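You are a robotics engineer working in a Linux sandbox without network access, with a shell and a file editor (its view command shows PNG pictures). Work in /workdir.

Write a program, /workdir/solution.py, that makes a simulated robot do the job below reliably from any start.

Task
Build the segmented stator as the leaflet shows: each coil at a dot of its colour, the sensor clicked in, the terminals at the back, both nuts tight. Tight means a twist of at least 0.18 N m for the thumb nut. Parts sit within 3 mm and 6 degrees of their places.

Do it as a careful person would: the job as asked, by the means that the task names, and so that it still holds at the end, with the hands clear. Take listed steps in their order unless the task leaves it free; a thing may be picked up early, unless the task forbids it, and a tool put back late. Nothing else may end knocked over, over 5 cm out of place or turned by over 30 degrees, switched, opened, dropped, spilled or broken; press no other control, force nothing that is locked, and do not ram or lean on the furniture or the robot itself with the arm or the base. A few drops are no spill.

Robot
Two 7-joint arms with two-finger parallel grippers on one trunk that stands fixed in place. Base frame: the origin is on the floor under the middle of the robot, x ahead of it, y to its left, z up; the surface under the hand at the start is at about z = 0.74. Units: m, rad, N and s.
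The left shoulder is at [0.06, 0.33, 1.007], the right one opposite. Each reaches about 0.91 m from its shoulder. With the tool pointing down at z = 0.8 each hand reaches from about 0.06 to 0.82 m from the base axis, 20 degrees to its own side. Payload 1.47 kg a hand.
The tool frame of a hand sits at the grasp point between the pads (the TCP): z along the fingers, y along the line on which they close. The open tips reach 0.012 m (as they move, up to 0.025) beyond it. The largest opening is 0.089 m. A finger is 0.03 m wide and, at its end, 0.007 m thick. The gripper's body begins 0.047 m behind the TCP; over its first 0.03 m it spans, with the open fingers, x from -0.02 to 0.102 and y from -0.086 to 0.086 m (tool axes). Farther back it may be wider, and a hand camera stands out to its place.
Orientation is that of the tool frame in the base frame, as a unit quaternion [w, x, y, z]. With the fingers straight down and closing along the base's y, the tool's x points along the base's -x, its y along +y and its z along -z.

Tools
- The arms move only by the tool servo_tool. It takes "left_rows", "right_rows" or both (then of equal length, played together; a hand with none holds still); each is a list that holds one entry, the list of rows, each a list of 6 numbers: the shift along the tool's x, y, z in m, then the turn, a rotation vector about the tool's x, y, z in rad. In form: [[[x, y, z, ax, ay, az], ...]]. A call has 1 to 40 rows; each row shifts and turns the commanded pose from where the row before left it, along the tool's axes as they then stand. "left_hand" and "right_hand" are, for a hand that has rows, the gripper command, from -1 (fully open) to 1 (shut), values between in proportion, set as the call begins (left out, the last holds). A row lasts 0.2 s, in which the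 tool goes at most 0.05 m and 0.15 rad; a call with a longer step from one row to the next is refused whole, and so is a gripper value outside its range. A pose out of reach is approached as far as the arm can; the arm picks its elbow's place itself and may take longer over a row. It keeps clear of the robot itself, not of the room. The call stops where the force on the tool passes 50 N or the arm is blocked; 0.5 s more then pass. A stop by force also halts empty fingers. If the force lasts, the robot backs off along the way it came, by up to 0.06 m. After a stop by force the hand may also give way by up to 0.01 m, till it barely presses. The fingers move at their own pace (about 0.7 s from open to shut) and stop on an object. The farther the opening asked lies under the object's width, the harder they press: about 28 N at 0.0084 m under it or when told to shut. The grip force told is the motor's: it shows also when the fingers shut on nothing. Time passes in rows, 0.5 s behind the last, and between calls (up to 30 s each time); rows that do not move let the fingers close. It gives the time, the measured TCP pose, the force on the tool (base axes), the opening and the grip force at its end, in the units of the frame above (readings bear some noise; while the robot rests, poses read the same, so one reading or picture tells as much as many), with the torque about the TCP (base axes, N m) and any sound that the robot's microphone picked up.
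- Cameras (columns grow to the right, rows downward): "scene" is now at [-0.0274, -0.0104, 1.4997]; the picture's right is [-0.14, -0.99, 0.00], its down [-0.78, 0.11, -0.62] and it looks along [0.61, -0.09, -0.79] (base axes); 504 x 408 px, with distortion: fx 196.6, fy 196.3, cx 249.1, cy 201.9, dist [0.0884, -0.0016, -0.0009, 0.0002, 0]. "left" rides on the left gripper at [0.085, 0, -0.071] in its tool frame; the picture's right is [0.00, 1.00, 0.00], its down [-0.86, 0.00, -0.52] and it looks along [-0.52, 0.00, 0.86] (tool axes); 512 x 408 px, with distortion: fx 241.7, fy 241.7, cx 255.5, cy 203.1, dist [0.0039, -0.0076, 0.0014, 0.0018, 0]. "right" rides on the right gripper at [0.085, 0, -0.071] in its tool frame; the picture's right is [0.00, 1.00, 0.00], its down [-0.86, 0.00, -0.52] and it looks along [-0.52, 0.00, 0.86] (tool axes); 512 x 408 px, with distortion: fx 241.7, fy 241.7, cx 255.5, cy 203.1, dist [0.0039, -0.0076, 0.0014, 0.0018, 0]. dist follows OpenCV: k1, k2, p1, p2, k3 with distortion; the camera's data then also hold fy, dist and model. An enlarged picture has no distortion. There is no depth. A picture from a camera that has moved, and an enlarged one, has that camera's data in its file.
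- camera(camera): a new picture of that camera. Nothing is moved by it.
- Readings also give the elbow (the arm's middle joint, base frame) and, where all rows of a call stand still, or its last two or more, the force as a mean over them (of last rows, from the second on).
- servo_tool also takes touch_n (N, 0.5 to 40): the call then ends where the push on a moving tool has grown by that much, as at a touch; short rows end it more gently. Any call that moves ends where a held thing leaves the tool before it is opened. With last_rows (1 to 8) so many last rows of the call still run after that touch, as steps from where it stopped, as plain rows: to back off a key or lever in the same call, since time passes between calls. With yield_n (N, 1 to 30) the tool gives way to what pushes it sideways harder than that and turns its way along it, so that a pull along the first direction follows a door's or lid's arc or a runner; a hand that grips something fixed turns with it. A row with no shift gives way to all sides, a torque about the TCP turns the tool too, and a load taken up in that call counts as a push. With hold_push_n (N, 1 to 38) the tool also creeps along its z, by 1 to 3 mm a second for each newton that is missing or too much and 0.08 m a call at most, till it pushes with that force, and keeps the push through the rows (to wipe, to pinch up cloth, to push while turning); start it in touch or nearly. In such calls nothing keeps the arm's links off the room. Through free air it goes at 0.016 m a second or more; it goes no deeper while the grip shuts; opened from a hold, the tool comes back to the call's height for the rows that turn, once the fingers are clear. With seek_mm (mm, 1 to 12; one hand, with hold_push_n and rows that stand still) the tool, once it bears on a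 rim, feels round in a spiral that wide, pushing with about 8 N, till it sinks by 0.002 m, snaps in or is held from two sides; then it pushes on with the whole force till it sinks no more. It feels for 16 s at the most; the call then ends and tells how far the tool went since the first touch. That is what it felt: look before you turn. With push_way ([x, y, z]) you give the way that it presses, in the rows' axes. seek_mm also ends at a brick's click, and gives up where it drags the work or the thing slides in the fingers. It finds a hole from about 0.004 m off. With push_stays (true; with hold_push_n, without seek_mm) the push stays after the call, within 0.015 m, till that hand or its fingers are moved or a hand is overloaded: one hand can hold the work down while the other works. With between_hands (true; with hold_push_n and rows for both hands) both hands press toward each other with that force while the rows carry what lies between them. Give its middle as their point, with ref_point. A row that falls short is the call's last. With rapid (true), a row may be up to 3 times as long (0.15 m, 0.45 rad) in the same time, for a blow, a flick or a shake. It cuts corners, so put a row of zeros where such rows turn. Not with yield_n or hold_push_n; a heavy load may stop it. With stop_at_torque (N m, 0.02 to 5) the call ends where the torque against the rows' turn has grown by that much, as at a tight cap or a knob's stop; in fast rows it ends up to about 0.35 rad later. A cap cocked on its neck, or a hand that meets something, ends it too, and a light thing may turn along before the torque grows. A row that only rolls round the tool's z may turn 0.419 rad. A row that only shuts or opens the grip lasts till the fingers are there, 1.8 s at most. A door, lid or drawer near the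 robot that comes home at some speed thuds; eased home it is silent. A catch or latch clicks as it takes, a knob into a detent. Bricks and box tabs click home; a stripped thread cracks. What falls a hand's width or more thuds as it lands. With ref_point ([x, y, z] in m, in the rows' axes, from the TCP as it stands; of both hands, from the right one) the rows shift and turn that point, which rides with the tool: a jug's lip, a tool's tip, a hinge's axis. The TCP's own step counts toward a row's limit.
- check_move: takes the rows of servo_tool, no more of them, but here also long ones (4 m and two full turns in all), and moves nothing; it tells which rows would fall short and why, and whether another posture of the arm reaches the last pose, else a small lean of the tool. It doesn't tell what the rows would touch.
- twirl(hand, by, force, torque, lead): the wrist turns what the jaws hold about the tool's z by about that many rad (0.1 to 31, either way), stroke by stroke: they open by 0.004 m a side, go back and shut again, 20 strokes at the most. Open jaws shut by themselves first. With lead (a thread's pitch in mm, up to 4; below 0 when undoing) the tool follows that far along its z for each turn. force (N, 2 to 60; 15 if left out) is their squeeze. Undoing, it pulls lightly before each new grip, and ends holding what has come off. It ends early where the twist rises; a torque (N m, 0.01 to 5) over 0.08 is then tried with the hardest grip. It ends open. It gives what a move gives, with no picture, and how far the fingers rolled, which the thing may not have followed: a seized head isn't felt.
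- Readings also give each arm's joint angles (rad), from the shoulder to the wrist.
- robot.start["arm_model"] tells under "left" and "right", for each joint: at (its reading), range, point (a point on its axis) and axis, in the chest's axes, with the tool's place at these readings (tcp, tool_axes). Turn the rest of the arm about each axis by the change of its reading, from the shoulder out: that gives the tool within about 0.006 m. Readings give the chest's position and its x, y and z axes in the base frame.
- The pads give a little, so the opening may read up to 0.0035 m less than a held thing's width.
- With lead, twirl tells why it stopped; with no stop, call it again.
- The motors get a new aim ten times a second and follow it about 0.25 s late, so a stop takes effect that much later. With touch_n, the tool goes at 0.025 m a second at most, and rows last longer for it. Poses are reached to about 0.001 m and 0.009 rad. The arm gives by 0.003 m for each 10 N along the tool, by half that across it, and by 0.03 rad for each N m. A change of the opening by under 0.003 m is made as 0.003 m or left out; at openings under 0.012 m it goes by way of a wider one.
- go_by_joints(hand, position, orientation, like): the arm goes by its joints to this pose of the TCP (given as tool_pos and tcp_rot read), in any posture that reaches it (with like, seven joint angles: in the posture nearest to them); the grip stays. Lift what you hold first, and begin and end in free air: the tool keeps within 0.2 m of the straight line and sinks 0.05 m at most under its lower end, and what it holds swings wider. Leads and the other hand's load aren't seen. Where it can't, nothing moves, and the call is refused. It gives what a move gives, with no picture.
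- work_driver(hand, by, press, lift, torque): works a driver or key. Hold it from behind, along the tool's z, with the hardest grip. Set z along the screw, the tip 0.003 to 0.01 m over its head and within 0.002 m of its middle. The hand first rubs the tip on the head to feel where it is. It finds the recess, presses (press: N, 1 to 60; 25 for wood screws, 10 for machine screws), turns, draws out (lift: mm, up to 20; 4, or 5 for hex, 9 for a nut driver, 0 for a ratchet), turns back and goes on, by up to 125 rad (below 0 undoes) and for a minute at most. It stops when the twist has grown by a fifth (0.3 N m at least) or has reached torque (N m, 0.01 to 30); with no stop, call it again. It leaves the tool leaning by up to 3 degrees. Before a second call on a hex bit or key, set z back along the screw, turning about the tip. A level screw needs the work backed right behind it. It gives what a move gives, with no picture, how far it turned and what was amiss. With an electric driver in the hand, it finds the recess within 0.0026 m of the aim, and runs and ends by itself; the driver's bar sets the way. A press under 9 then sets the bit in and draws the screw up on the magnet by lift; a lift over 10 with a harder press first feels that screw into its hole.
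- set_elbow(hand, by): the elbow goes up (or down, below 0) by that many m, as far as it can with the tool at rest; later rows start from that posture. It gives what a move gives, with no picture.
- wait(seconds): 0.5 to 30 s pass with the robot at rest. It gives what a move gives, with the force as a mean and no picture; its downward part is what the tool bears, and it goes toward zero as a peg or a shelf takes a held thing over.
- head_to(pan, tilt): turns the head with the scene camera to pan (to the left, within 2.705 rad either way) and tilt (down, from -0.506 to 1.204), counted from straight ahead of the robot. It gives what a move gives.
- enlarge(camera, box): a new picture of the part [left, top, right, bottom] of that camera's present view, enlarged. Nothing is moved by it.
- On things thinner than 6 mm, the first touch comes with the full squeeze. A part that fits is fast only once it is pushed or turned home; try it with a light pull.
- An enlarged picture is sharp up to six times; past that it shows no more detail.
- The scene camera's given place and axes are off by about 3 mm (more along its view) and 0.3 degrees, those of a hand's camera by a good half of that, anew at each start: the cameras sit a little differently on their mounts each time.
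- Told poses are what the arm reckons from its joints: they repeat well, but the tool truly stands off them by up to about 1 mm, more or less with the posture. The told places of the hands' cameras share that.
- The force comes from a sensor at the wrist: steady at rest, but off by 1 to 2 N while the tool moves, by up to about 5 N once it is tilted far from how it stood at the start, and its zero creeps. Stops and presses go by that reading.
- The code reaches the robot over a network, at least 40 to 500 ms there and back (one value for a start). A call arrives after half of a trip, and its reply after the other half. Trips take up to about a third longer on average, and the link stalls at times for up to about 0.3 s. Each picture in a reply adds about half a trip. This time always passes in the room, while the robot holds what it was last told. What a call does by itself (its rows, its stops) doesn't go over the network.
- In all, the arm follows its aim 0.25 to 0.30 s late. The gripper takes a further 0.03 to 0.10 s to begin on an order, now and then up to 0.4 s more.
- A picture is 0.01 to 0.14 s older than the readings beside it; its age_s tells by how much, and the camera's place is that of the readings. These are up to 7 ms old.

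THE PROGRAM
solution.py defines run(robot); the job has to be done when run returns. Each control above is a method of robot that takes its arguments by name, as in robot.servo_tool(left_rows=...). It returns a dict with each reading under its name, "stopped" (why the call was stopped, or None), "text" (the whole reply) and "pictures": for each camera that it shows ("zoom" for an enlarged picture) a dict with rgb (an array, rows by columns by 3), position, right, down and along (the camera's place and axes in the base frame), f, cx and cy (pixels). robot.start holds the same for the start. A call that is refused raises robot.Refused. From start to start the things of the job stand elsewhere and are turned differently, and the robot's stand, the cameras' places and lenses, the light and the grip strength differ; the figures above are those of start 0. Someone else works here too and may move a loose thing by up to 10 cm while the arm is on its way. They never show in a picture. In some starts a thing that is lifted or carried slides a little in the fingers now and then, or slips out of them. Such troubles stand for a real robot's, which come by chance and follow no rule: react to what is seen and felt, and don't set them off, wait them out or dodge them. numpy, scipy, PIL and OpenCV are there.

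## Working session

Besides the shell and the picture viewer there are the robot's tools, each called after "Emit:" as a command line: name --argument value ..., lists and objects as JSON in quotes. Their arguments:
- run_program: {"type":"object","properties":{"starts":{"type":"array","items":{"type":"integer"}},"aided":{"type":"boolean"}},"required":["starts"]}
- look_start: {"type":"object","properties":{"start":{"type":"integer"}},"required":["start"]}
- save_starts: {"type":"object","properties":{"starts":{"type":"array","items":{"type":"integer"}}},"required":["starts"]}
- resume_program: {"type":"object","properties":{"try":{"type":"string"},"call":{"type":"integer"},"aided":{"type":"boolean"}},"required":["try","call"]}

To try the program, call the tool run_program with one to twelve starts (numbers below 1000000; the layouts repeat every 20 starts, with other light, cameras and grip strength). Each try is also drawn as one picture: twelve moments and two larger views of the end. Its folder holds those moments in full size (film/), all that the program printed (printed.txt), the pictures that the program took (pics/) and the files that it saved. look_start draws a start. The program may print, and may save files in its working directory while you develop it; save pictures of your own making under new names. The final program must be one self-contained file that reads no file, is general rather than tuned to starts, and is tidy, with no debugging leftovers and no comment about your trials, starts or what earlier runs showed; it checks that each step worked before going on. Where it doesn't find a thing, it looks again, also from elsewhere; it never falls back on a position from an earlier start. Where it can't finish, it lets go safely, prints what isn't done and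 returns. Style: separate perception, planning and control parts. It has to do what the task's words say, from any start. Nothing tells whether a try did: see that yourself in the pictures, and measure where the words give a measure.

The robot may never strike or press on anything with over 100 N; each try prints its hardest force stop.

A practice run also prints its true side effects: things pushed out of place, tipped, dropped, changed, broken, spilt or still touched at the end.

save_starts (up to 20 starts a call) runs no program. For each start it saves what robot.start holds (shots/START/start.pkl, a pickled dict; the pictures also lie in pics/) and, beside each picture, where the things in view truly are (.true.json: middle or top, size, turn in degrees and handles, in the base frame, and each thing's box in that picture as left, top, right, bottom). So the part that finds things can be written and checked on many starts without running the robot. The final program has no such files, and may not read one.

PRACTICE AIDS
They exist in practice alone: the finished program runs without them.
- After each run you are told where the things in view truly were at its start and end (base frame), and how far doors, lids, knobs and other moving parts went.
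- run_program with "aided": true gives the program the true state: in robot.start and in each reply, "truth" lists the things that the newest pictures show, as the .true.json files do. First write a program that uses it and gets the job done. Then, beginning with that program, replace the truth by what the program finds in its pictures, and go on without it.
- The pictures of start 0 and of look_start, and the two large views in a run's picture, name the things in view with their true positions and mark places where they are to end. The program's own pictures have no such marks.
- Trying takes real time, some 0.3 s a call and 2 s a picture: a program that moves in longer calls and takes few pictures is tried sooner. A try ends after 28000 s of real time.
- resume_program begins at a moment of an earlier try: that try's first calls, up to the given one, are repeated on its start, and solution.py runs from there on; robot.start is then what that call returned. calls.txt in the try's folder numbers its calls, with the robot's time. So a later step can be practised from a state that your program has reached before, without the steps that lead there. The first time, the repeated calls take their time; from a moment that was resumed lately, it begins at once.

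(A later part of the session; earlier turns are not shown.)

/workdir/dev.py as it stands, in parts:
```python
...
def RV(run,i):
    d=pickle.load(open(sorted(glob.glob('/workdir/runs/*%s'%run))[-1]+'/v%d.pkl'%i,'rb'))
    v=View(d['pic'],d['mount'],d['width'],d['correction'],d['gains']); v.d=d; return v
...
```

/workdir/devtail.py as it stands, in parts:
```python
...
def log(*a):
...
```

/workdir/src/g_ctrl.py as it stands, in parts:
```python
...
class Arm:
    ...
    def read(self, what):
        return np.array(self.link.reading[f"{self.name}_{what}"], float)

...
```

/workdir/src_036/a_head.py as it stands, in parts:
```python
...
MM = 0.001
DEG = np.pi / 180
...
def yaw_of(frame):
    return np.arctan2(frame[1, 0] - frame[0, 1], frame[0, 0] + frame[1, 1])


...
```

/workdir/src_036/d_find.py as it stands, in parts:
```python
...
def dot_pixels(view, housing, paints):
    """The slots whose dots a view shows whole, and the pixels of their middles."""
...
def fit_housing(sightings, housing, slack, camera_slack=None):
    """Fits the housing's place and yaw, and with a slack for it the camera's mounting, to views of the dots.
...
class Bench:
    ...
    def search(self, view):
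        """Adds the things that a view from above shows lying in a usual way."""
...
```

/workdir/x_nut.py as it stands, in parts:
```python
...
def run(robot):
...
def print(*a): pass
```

```bash
cd /workdir && cat > t28.py <<'E'
import sys,re,glob,numpy as np
for d in sorted(glob.glob('/workdir/runs/%s*'%sys.argv[1])):
    print('==',d[-12:]); grid={}
    def flush():
        if grid:
            print('    '+'  |  '.join(' '.join(grid.get((x,y),' ') for x in range(-2,3)) for y in range(-2,3)), ' ins:',[k for k,v in grid.items() if v=='O'], np.round(np.mean(got,axis=0),1) if got else '')
            grid.clear(); got.clear()
    got=[]
    for l in open(d+'/log.txt'):
        h,_,t=l.strip().partition('] '); w=t.split()
        if not w: continue
        n=[float(x) for x in re.findall(r'-?\d+\.?\d*',t)]
        if w[0]=='P':
            ok=w[-1]=='None' or n[4]<1.8
            grid[(int(n[0]),int(n[1]))]='O' if ok else w[-1]
            if ok: got.append(n[2:4])
        else:
            if w[0] in('PROBE','SEEK','TROUBLE','FAILED','found'): flush()
            if w[0]=='PROBE': print('  PROBE',w[1],'x',np.round(n[0:2],1),'fit',np.round(n[2:5],1),'off',np.round(n[5:7],1))
            if w[0]=='SEEK': print('  ',t[:70],'|',t.split('|')[1][:150].replace('stopped in row 2','').replace('the commanded pose is now the measured one',''))
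            if w[0] in('TROUBLE','FAILED','found'): print('  ',t[:120])
E
python t28.py 037 | cut -c1-210
```

```text
== 037_start417
  PROBE left x [0.5 0.9] fit [-0.4 -0.6 -0. ] off [0.1 0. ]
      5 6 6    |  5 7 O 8 6  |  5 8 O O 8  |  5 8 O O 8  |    7 8 O    ins: [(0, 0), (0, -1), (0, 1), (1, 0), (1, 1), (1, 2)] [0.7 0.3]
  PROBE left x [0.5 0.9] fit [-0.5 -0.7 -2. ] off [0.  0.2]
   SEEK 0 0 to [0.79, 0.86, 1.13] 25.10 [0.0, -0.1, 0.4] | the left tool  |  the left tool went since the first touch: [0.0, 0.0001, -0.001]  (left hand): it sank and bears again, or is held from two sides; the
  PROBE left x [0.5 0.9] fit [-0.5 -0.7 -1.4] off [0.  0.2]
   SEEK 2.50 0 to [0.89, 0.46, 1.13] 25.10 [0.1, 0.2, 0.1] | the left too |  the left tool went since the first touch: [-0.0015, 0.0004, -0.0051]  (left hand): it sank and bears again, or is held from two sides
  PROBE left x [0.5 0.9] fit [-0.4 -0.8 -1.4] off [0. 0.]
   SEEK 0 -2.50 to [1.09, 1.16, 1.43] 25.10 [0.1, -0.4, 0.6] | the left t |  the left tool went since the first touch: [0.001, 0.0038, -0.0065]  (left hand): it sank and bears again, or is held from two sides; 
  PROBE left x [0.5 0.9] fit [-0.6 -1.  -1.6] off [0.1 0. ]
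   SEEK -2.50 1.50 to [0.89, 1.16, 1.73] 25.10 [1.0, -0.4, 0.3] | the lef |  the left tool went since the first touch: [0.0035, -0.0005, -0.0064]  (left hand): it sank and bears again, or is held from two sides
  PROBE left x [0.5 0.9] fit [-0.7 -1.1 -2. ] off [-0.1  0.1]
  PROBE left x [-1. -0.] fit [ 1.3 -0.1 -0.4] off [ 0.2 -0.2]
      8 7 5    |  7 8 8 7 6  |  8 O 8 O 7  |  8 O O O 6  |    8 8 8    ins: [(-1, 0), (0, 1), (1, 0), (-1, 1), (1, 1)] [-0.5  0.1]
  PROBE left x [-1. -0.] fit [ 1.1 -0.1 -0.7] off [ 0.  -0.2]
   SEEK 0 0 to [-0.42, -0.05, 0.2] 25.10 [0.5, 0.3, 0.8] | the left tool  |  the left tool went since the first touch: [0.0, 0.0001, -0.0003]  (left hand): it sank and bears again, or is held from two sides; th
  PROBE left x [-1. -0.] fit [ 1.1 -0.1 -0.9] off [-0.   0.2]
   SEEK 2.50 0 to [-0.7193, -0.1457, 0.8012] 25.10 [0.2, 0.1, 0.3] | the  |  the left tool went since the first touch: [-0.0036, 0.0, -0.0065]  (left hand): it sank and bears again, or is held from two sides; t
  PROBE left x [-1. -0.] fit [ 1.3 -0.2 -0.9] off [ 0.  -0.2]
   SEEK 0 -2.50 to [-0.62, 0.15, 0.4] 25.10 [1.3, -0.5, 0.2] | the left t |  the left tool went since the first touch: [-0.001, 0.0029, -0.0068]  (left hand): it sank and bears again, or is held from two sides;
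  PROBE left x [-1. -0.] fit [ 1.4 -0.1 -0.9] off [ 0.3 -0.3]
   SEEK -2.50 1.50 to [-1.02, 0.05, 0.7] 25.10 [0.7, 0.0, 0.4] | the left |  the left tool went since the first touch: [0.0002, -0.0001, -0.0002]  (left hand): it sank and bears again, or is held from two sides
  PROBE left x [-1. -0.] fit [ 1.5 -0.2 -1. ] off [ 0.1 -0.3]
  PROBE left x [-0.9 -0.5] fit [ 0.7  0.1 -0.8] off [-0.   0.1]
      6 6 3    |  7 O O 5 4  |  7 O O 7 4  |  7 8 O 6 5  |    7 6 6    ins: [(0, 0), (-1, 0), (0, -1), (0, 1), (-1, -1)] [-0.1 -0.3]
  PROBE left x [-0.9 -0.5] fit [ 0.5  0.2 -2.1] off [0.1 0.2]
   SEEK 0 0 to [0.06, -0.24, 1.88] 25.50 [-0.2, 0.3, 0.4] | the left tool |  the left tool went since the first touch: [0.0, 0.0, -0.0004]  (left hand): it sank and bears again, or is held from two sides; the c
  PROBE left x [-0.9 -0.5] fit [ 0.6  0.2 -2.1] off [-0.1 -0.1]
   SEEK 2.50 0 to [-0.24, -0.74, 1.88] 25.50 [0.7, 1.8, 0.5] | the left t |  the left tool went since the first touch: [-0.0031, -0.0003, -0.0068]  (left hand): it sank and bears again, or is held from two side
  PROBE left x [-0.9 -0.5] fit [ 0.6  0.1 -2. ] off [-0.1  0.1]
   SEEK 0 -2.50 to [0.16, -0.74, 1.38] 25.10 [0.2, 0.9, 0.4] | the left t |  the left tool went since the first touch: [-0.0003, 0.0005, -0.0042]  (left hand): it sank and bears again, or is held from two sides
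  PROBE left x [-0.9 -0.5] fit [ 0.6  0.2 -1.4] off [0.1 0. ]
   SEEK -2.50 1.50 to [-0.04, -0.34, 1.28] 25.10 [0.2, 0.4, 0.5] | the le |  the left tool went since the first touch: [0.001, -0.0007, -0.0037]  (left hand): it sank and bears again, or is held from two sides;
  PROBE left x [-0.9 -0.5] fit [ 0.7  0.2 -1.2] off [-0. -0.]
== 037_start500
  PROBE left x [0.5 0.9] fit [-0.2  0.  -0.4] off [0.1 0.2]
      6 7 5    |  6 O O 8 5  |  5 O O O 5  |  4 7 8 8 6  |    6 5 4    ins: [(0, 0), (-1, 0), (0, -1), (1, 0), (-1, -1)] [-0.4 -0.4]
  PROBE left x [0.5 0.9] fit [-0.   0.  -2.1] off [0.  0.1]
   SEEK 0 0 to [-0.2257, -0.6722, 0.845] 25.20 [4.9, -0.4, 2.0] | the lef |  the left tool went since the first touch: [-0.0003, -0.0003, -0.0015]
  PROBE left x [0.5 0.9] fit [-0.2 -0.3 -0.9] off [0.3 0.3]
   SEEK 2.50 0 to [-0.13, -0.37, -0.26] 25.20 [9.7, 6.7, 3.6] | the left  |  the left tool went since the first touch: [-0.0002, 0.0, -0.0011]
  PROBE left x [0.5 0.9] fit [-0.3 -0.3 -0.1] off [0.1 0.3]
   SEEK 0 -2.50 to [-11.03, -11.57, -15.26] 25.20 [-0.3, 0.3, -0.1] | the |  the left tool went since the first touch: [-0.0039, -0.0001, -0.016]  (left hand): it sank and bears again, or is held from two sides
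  PROBE left x [0.5 0.9] fit [-0.1 -0.  -0.1] off [0.1 0.3]
   SEEK -2.50 1.50 to [0.07, -0.27, -0.36] 25.20 [1.4, -0.6, 0.1] | the l |  the left tool went since the first touch: [0.001, 0.0, -0.0035]  (left hand): it sank and bears again, or is held from two sides; the
  PROBE left x [0.5 0.9] fit [-0.2 -0.2  0.2] off [0.2 0.3]
  PROBE right x [ 1. -0.] fit [-0.4  0.  -0.8] off [ 0.  -0.3]
      8 8 5    |  8 O O 7 4  |  O O O 7 5  |  O O 7 6 5  |    8 5 4    ins: [(0, 0), (-1, 0), (0, -1), (-1, -1), (-1, 1), (-2, 0), (-2, 1)] [-0.6  0.3]
  PROBE right x [ 1. -0.] fit [ 0.3  0.  -2.6] off [ 0.2 -0.2]
   SEEK 0 0 to [-0.96, 0.56, 1.62] 25.20 [-0.5, 0.0, 0.7] | the right too |  the right tool went since the first touch: [-0.0004, 0.0001, -0.0037]  (right hand): it sank and bears again, or is held from two sid
  PROBE right x [ 1. -0.] fit [ 0.1  0.1 -2.4] off [-0.  -0.5]
   SEEK 2.50 0 to [-0.86, 0.36, 1.32] 25.20 [0.2, -0.6, 0.5] | the right  |  the right tool went since the first touch: [-0.0039, 0.0002, -0.0069]  (right hand): it sank and bears again, or is held from two sid
  PROBE right x [ 1. -0.] fit [ 0.   0.1 -2.2] off [ 0.  -0.4]
   SEEK 0 -2.50 to [-0.76, 0.36, 1.02] 25.20 [-0.2, 0.6, 0.3] | the right |  the right tool went since the first touch: [-0.0004, 0.0008, -0.0038]  (right hand): it sank and bears again, or is held from two sid
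  PROBE right x [ 1. -0.] fit [ 0.   0.1 -2.1] off [ 0.3 -0.3]
   SEEK -2.50 1.50 to [-1.36, 0.36, 1.02] 25.20 [1.1, -0.3, 0.5] | the ri |  the right tool went since the first touch: [-0.0001, 0.0, -0.0002]  (right hand): it sank and bears again, or is held from two sides;
  PROBE right x [ 1. -0.] fit [ 0.2  0.1 -1.8] off [ 0.3 -0.3]
  PROBE right x [ 1. -0.] fit [-0.6  0.  -1.1] off [-0.1 -0.1]
      8 8 5    |  O O O 7 5  |  O O O 7 5  |  O O 7 5 5  |    6 5 5    ins: [(0, 0), (-1, 0), (0, -1), (-1, -1), (-1, 1), (-2, 0), (-2, -1), (-2, 1)] [-0.7  0.3]
  PROBE right x [ 1. -0.] fit [-0.2  0.  -1.8] off [-0.1 -0.1]
   SEEK 0 0 to [-1.18, 0.25, 0.93] 25.20 [0.0, 0.1, 1.1] | the right tool |  the right tool went since the first touch: [-0.0003, -0.0001, -0.0001]  (right hand): it sank and bears again, or is held from two si
  PROBE right x [ 1. -0.] fit [-0.2  0.  -1.6] off [-0.1 -0.1]
   SEEK 2.50 0 to [-0.68, 0.45, 0.63] 25.20 [-0.1, -0.1, 0.5] | the right |  the right tool went since the first touch: [-0.0035, 0.0003, -0.0069]  (right hand): it sank and bears again, or is held from two sid
  PROBE right x [ 1. -0.] fit [-0.4  0.1 -1.6] off [-0.4 -0. ]
   SEEK 0 -2.50 to [-1.18, 0.45, 0.83] 25.20 [0.3, -0.3, 1.1] | the right |  the right tool went since the first touch: [-0.0013, 0.0029, -0.0066]  (right hand): it sank and bears again, or is held from two sid
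  PROBE right x [ 1. -0.] fit [-0.1  0.1 -1.6] off [-0.2 -0.2]
   SEEK -2.50 1.50 to [-1.88, 0.25, 0.43] 25.20 [0.3, -0.6, 0.5] | the ri |  the right tool went since the first touch: [-0.0003, 0.0, -0.0007]  (right hand): it sank and bears again, or is held from two sides;
  PROBE right x [ 1. -0.] fit [ 0.2  0.1 -1.1] off [-0.2 -0. ]
== 037_start545
  PROBE left x [0.9 0.5] fit [-1.4 -0.9 -0.9] off [-0.1 -0.1]
      6 7 5    |  7 8 O 7 4  |  7 O O 7 3  |  7 8 O 6 4  |    6 7 3    ins: [(0, 0), (-1, 0), (0, -1), (0, 1)] [-0.   0.3]
  PROBE left x [0.9 0.5] fit [-1.  -0.8 -2.5] off [-0.  -0.1]
   SEEK 0 0 to [-0.52, 0.04, 1.67] 25.20 [3.2, -0.7, 4.2] | the left tool |  the left tool went since the first touch: [-0.0007, -0.0002, -0.0006]
  PROBE left x [0.9 0.5] fit [-1.  -0.7 -1.8] off [-0.2 -0.1]
   SEEK 2.50 0 to [-0.12, 0.14, 1.67] 25.20 [1.2, -0.7, -0.1] | the left  |  the left tool went since the first touch: [-0.0004, 0.0, -0.0003]  (left hand): it sank and bears again, or is held from two sides; t
  PROBE left x [0.9 0.5] fit [-1.  -0.8 -1.8] off [0.2 0.2]
   SEEK 0 -2.50 to [0.08, 0.54, 2.07] 25.20 [1.1, -1.0, 0.9] | the left t |  the left tool went since the first touch: [-0.0001, 0.0029, -0.0065]  (left hand): it sank and bears again, or is held from two sides
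  PROBE left x [0.9 0.5] fit [-1.1 -0.8 -2.2] off [-0.3 -0. ]
   SEEK -2.50 1.50 to [-0.32, 0.14, 1.67] 25.20 [1.6, -0.6, 1.0] | the le |  the left tool went since the first touch: [0.001, -0.0003, -0.0038]  (left hand): it sank and bears again, or is held from two sides;
  PROBE left x [0.9 0.5] fit [-1.  -0.8 -1.9] off [ 0. -0.]
  PROBE left x [-0.9  0.5] fit [ 0.9 -0.5 -0.6] off [ 0.2 -0.3]
      6 4 5    |  8 O 8 5 4  |  8 O O 8 4  |  8 O O 5 4  |    8 6 4    ins: [(0, 0), (-1, 0), (0, 1), (-1, -1), (-1, 1)] [-0.6  0.2]
  PROBE left x [-0.9  0.5] fit [ 0.9 -0.5 -1.7] off [ 0.1 -0.3]
   SEEK 0 0 to [-1.11, 0.65, 2.1] 25.20 [0.6, -1.4, 0.6] | the left tool  |  the left tool went since the first touch: [-0.0007, 0.0004, -0.0036]  (left hand): it sank and bears again, or is held from two sides
  PROBE left x [-0.9  0.5] fit [ 1.  -0.6 -1.9] off [ 0.2 -0.2]
   SEEK 2.50 0 to [-1.01, 0.45, 2.1] 25.20 [0.9, -1.8, 0.6] | the left to |  the left tool went since the first touch: [-0.0041, 0.0007, -0.0066]  (left hand): it sank and bears again, or is held from two sides
  PROBE left x [-0.9  0.5] fit [ 1.1 -0.6 -1.8] off [ 0.3 -0.2]
   SEEK 0 -2.50 to [-1.21, 0.55, 2.1] 25.20 [1.0, -0.2, 0.3] | the left t |  the left tool went since the first touch: [-0.0008, 0.0017, -0.0053]  (left hand): it sank and bears again, or is held from two sides
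  PROBE left x [-0.9  0.5] fit [ 1.1 -0.6 -1.8] off [ 0.1 -0.1]
   SEEK -2.50 1.50 to [-1.11, 0.65, 1.9] 25.20 [1.1, -1.1, 1.6] | the lef |  the left tool went since the first touch: [0.0002, -0.0001, -0.0001]  (left hand): it sank and bears again, or is held from two sides
  PROBE left x [-0.9  0.5] fit [ 1.1 -0.6 -1.5] off [ 0.2 -0.1]
  PROBE left x [-0. -1.] fit [-0.   1.2 -0.5] off [-0.  0.]
      7 6 4    |  8 O O 5 4  |  O O O 8 4  |  8 O O 6 5  |    4 7 5    ins: [(0, 0), (-1, 0), (0, -1), (0, 1), (-1, -1), (-1, 1), (-2, 0)] [-0.4  0. ]
  PROBE left x [-0. -1.] fit [-0.1  0.6 -2.2] off [0.1 0. ]
   SEEK 0 0 to [-0.46, 0.38, 1.03] 25.60 [1.5, -1.6, -0.5] | the left too |  the left tool went since the first touch: [-0.0001, 0.0003, -0.0009]  (left hand): it sank and bears again, or is held from two sides
  PROBE left x [-0. -1.] fit [-0.1  0.6 -1.6] off [-0.3  0.1]
   SEEK 2.50 0 to [-0.26, 0.68, 1.13] 25.60 [1.5, -2.0, 0.6] | the left t |  the left tool went since the first touch: [-0.0014, 0.0008, -0.005]  (left hand): it sank and bears again, or is held from two sides;
  PROBE left x [-0. -1.] fit [-0.   0.5 -1.5] off [-0.1  0.2]
   SEEK 0 -2.50 to [-0.1622, -0.8154, 0.8321] 25.20 [1.0, 0.0, 1.5] | the |  the left tool went since the first touch: [-0.0003, 0.0012, -0.0031]  (left hand): it sank and bears again, or is held from two sides
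  PROBE left x [-0. -1.] fit [-0.   1.7 -1.1] off [0.  0.4]
   SEEK -2.50 1.50 to [-0.3622, -0.8154, 0.7321] 25.20 [1.1, -1.8, 1.7] | |  the left tool went since the first touch: [0.0002, -0.0001, -0.0004]  (left hand): it sank and bears again, or is held from two sides
  PROBE left x [-0. -1.] fit [-0.1  1.7 -0.9] off [-0.2  0.3]
== 037_start563
  PROBE left x [-1. -0.] fit [ 1.  -0.5 -1. ] off [-0.  -0.1]
      5 3 3    |  8 O O O 4  |  O O O O 4  |  8 O O O 4  |    8 6 5    ins: [(0, 0), (-1, 0), (0, -1), (0, 1), (1, 0), (-1, -1), (-1, 1), (1, -1), (1, 1), (-2, 0)] [-1.  -0.1]
   TROUBLE the thumb nut has left the fingers
   found thumb nut <[545.1, 6.4, 848.0] y-140.3 t0.5> 0.97 [0.5455, 0.0058, 0.8427]
  PROBE right x [0.9 0.5] fit [-1.5 -1.6  0.1] off [ 0.  -0.3]
      7 6 5    |  8 7 8 5 4  |  8 8 O 4 3  |  7 4 4 4 4  |    5 5 5    ins: [(0, 0)] [0.2 0.3]
   TROUBLE the thumb nut has left the fingers
   found thumb nut <[545.6, -125.6, 846.9] y-4.0 t0.3> 0.8374 [0.5461, -0.13, 0.838]
```

```bash
cd /workdir && cat > t29.py <<'E'
from dev import *
import re
rows=[]
for d in sorted(glob.glob('/workdir/runs/036*')+glob.glob('/workdir/runs/030*')):
    L=open(d+'/log.txt').read().splitlines(); run=d.split('/')[-1]
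    dots=pickle.load(open(d+'/state_red_coil_in_slot_4.pkl','rb'))['dots'] if _os.path.exists(d+'/state_red_coil_in_slot_4.pkl') else None
    for i,l in enumerate(L):
        if ' grip ' in l and ' ring ' in l:
            seq=[]
            for m in L[i+1:]:
                w=m.split('] ',1)[1].split()[0] if m.startswith('[') else ''
                if w in('late','then'): continue
                if w not in('held','dots','put'): break
                seq.append(m)
            if w!='seated': continue
            puts=[s for s in seq if '] put' in s]; h=[s for s in seq if '] held' in s][0]
            vi=int(re.search(r'v(\d+)',h)[1]); v=RV(run,vi); H=v.d['housing']
            px=dot_pixels(v,H,dots); off=np.zeros(3); yaw=0
            if px:
                seen,_,mis=fit_housing([(v,px)],H,[0.6*MM,0.6*MM,0.3*MM,0.004]); off=(seen-H)[:3,3]/MM
            n=[float(x) for x in re.findall(r'-?\d+\.?\d*',h.split('held')[1])]
            fitshift=v.tool[:3,:3]@np.array(n[1:4])
            last=[float(x) for x in re.findall(r'-?\d+\.?\d*',puts[-1].split('put')[1])]
            rows.append((len(puts),len(px)))
            if len(puts)>1: print(run[-3:],vi,v.d['held'][0],v.d['arm'],'puts',len(puts),'dots',len(px),off[:2].round(1),'fit',fitshift.round(1),'dyaw',n[6],'tilt',n[4:6],'ok at',last[:2],'pose',last[-2:], 'ringyaw', round(yaw_of(v.tool@v.d['held'][1])/DEG))
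rows=np.array(rows); print(len(rows),'puts hist',np.bincount(rows[:,0]),'dots hist',np.bincount(rows[:,1]))
for k in range(4): print(k,(rows[np.minimum(rows[:,1],3)==k,0]>1).mean())
E
python t29.py
```

```text
Traceback (most recent call last):
  File "/workdir/t29.py", line 6, in <module>
    dots=pickle.load(open(d+'/state_red_coil_in_slot_4.pkl','rb'))['dots'] if _os.path.exists(d+'/state_red_coil_in_slot_4.pkl') else None
                                                                              ^^^
NameError: name '_os' is not defined
```

```bash
cd /workdir; ls; wc -l src/*; cat build.sh; cat ed.py
```

```text
base0.py
build.sh
cal1.py
data
dev.py
devtail.py
dimfit.py
e1.py
ed.py
explore2.py
explore3.py
explore4.py
hs.sh
kin_test.py
meas.py
mont.py
my
off.py
pics
reach0.py
runs
shots
sm.py
solution.py
src
src_021
src_022
src_026
src_029
src_030
src_036
src_old
start0
t1.py
t10.py
t11.py
t12.py
t13.py
t14.py
t15.py
t16.py
t17.py
t18.py
t19.py
t2.py
t20.py
t21.py
t22.py
t23.py
t24.py
t25.py
t26.py
t27.py
t28.py
t29.py
t3.py
t4.py
t5.py
t6.py
t7.py
t8.py
t9.py
vv.py
x1.py
x2.py
x_drop.py
x_lay.py
x_many.py
x_now.py
x_nut.py
x_probe.py
   111 src/a_head.py
   372 src/b_shapes.py
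   233 src/c_view.py
   495 src/d_find.py
    99 src/e_kin.py
   331 src/f_plan.py
   164 src/g_ctrl.py
   573 src/h_job.py
  2378 total
#!/bin/bash
# ./build.sh [extra.py]  -> dev build ; ./build.sh final -> clean build
cd /workdir
if [ "$1" = final ]; then cat src/*.py | grep -vE '^\s*(for .*: )?log\(' > solution.py; else cat src/*.py devtail.py $1 > solution.py; fi
python -c "
import time;t=time.time();exec(open('/workdir/solution.py').read());print('ok',round(time.time()-t,1),'s',len(open('/workdir/solution.py').readlines()),'lines')"
A,B,C,D,E,F,G,H=['/workdir/src/'+n+'.py' for n in 'a_head b_shapes c_view d_find e_kin f_plan g_ctrl h_job'.split()]
def sub(path, old, new):
    s=open(path).read()
    assert s.count(old)==1, (s.count(old), path, old)
    open(path,'w').write(s.replace(old,new))
def block(path,start,end,new):
    s=open(path).read(); assert s.count(start)==1,(s.count(start),start)
    i=s.index(start); j=s.index(end,i+1) if end else len(s); open(path,'w').write(s[:i]+new+s[j:])
```

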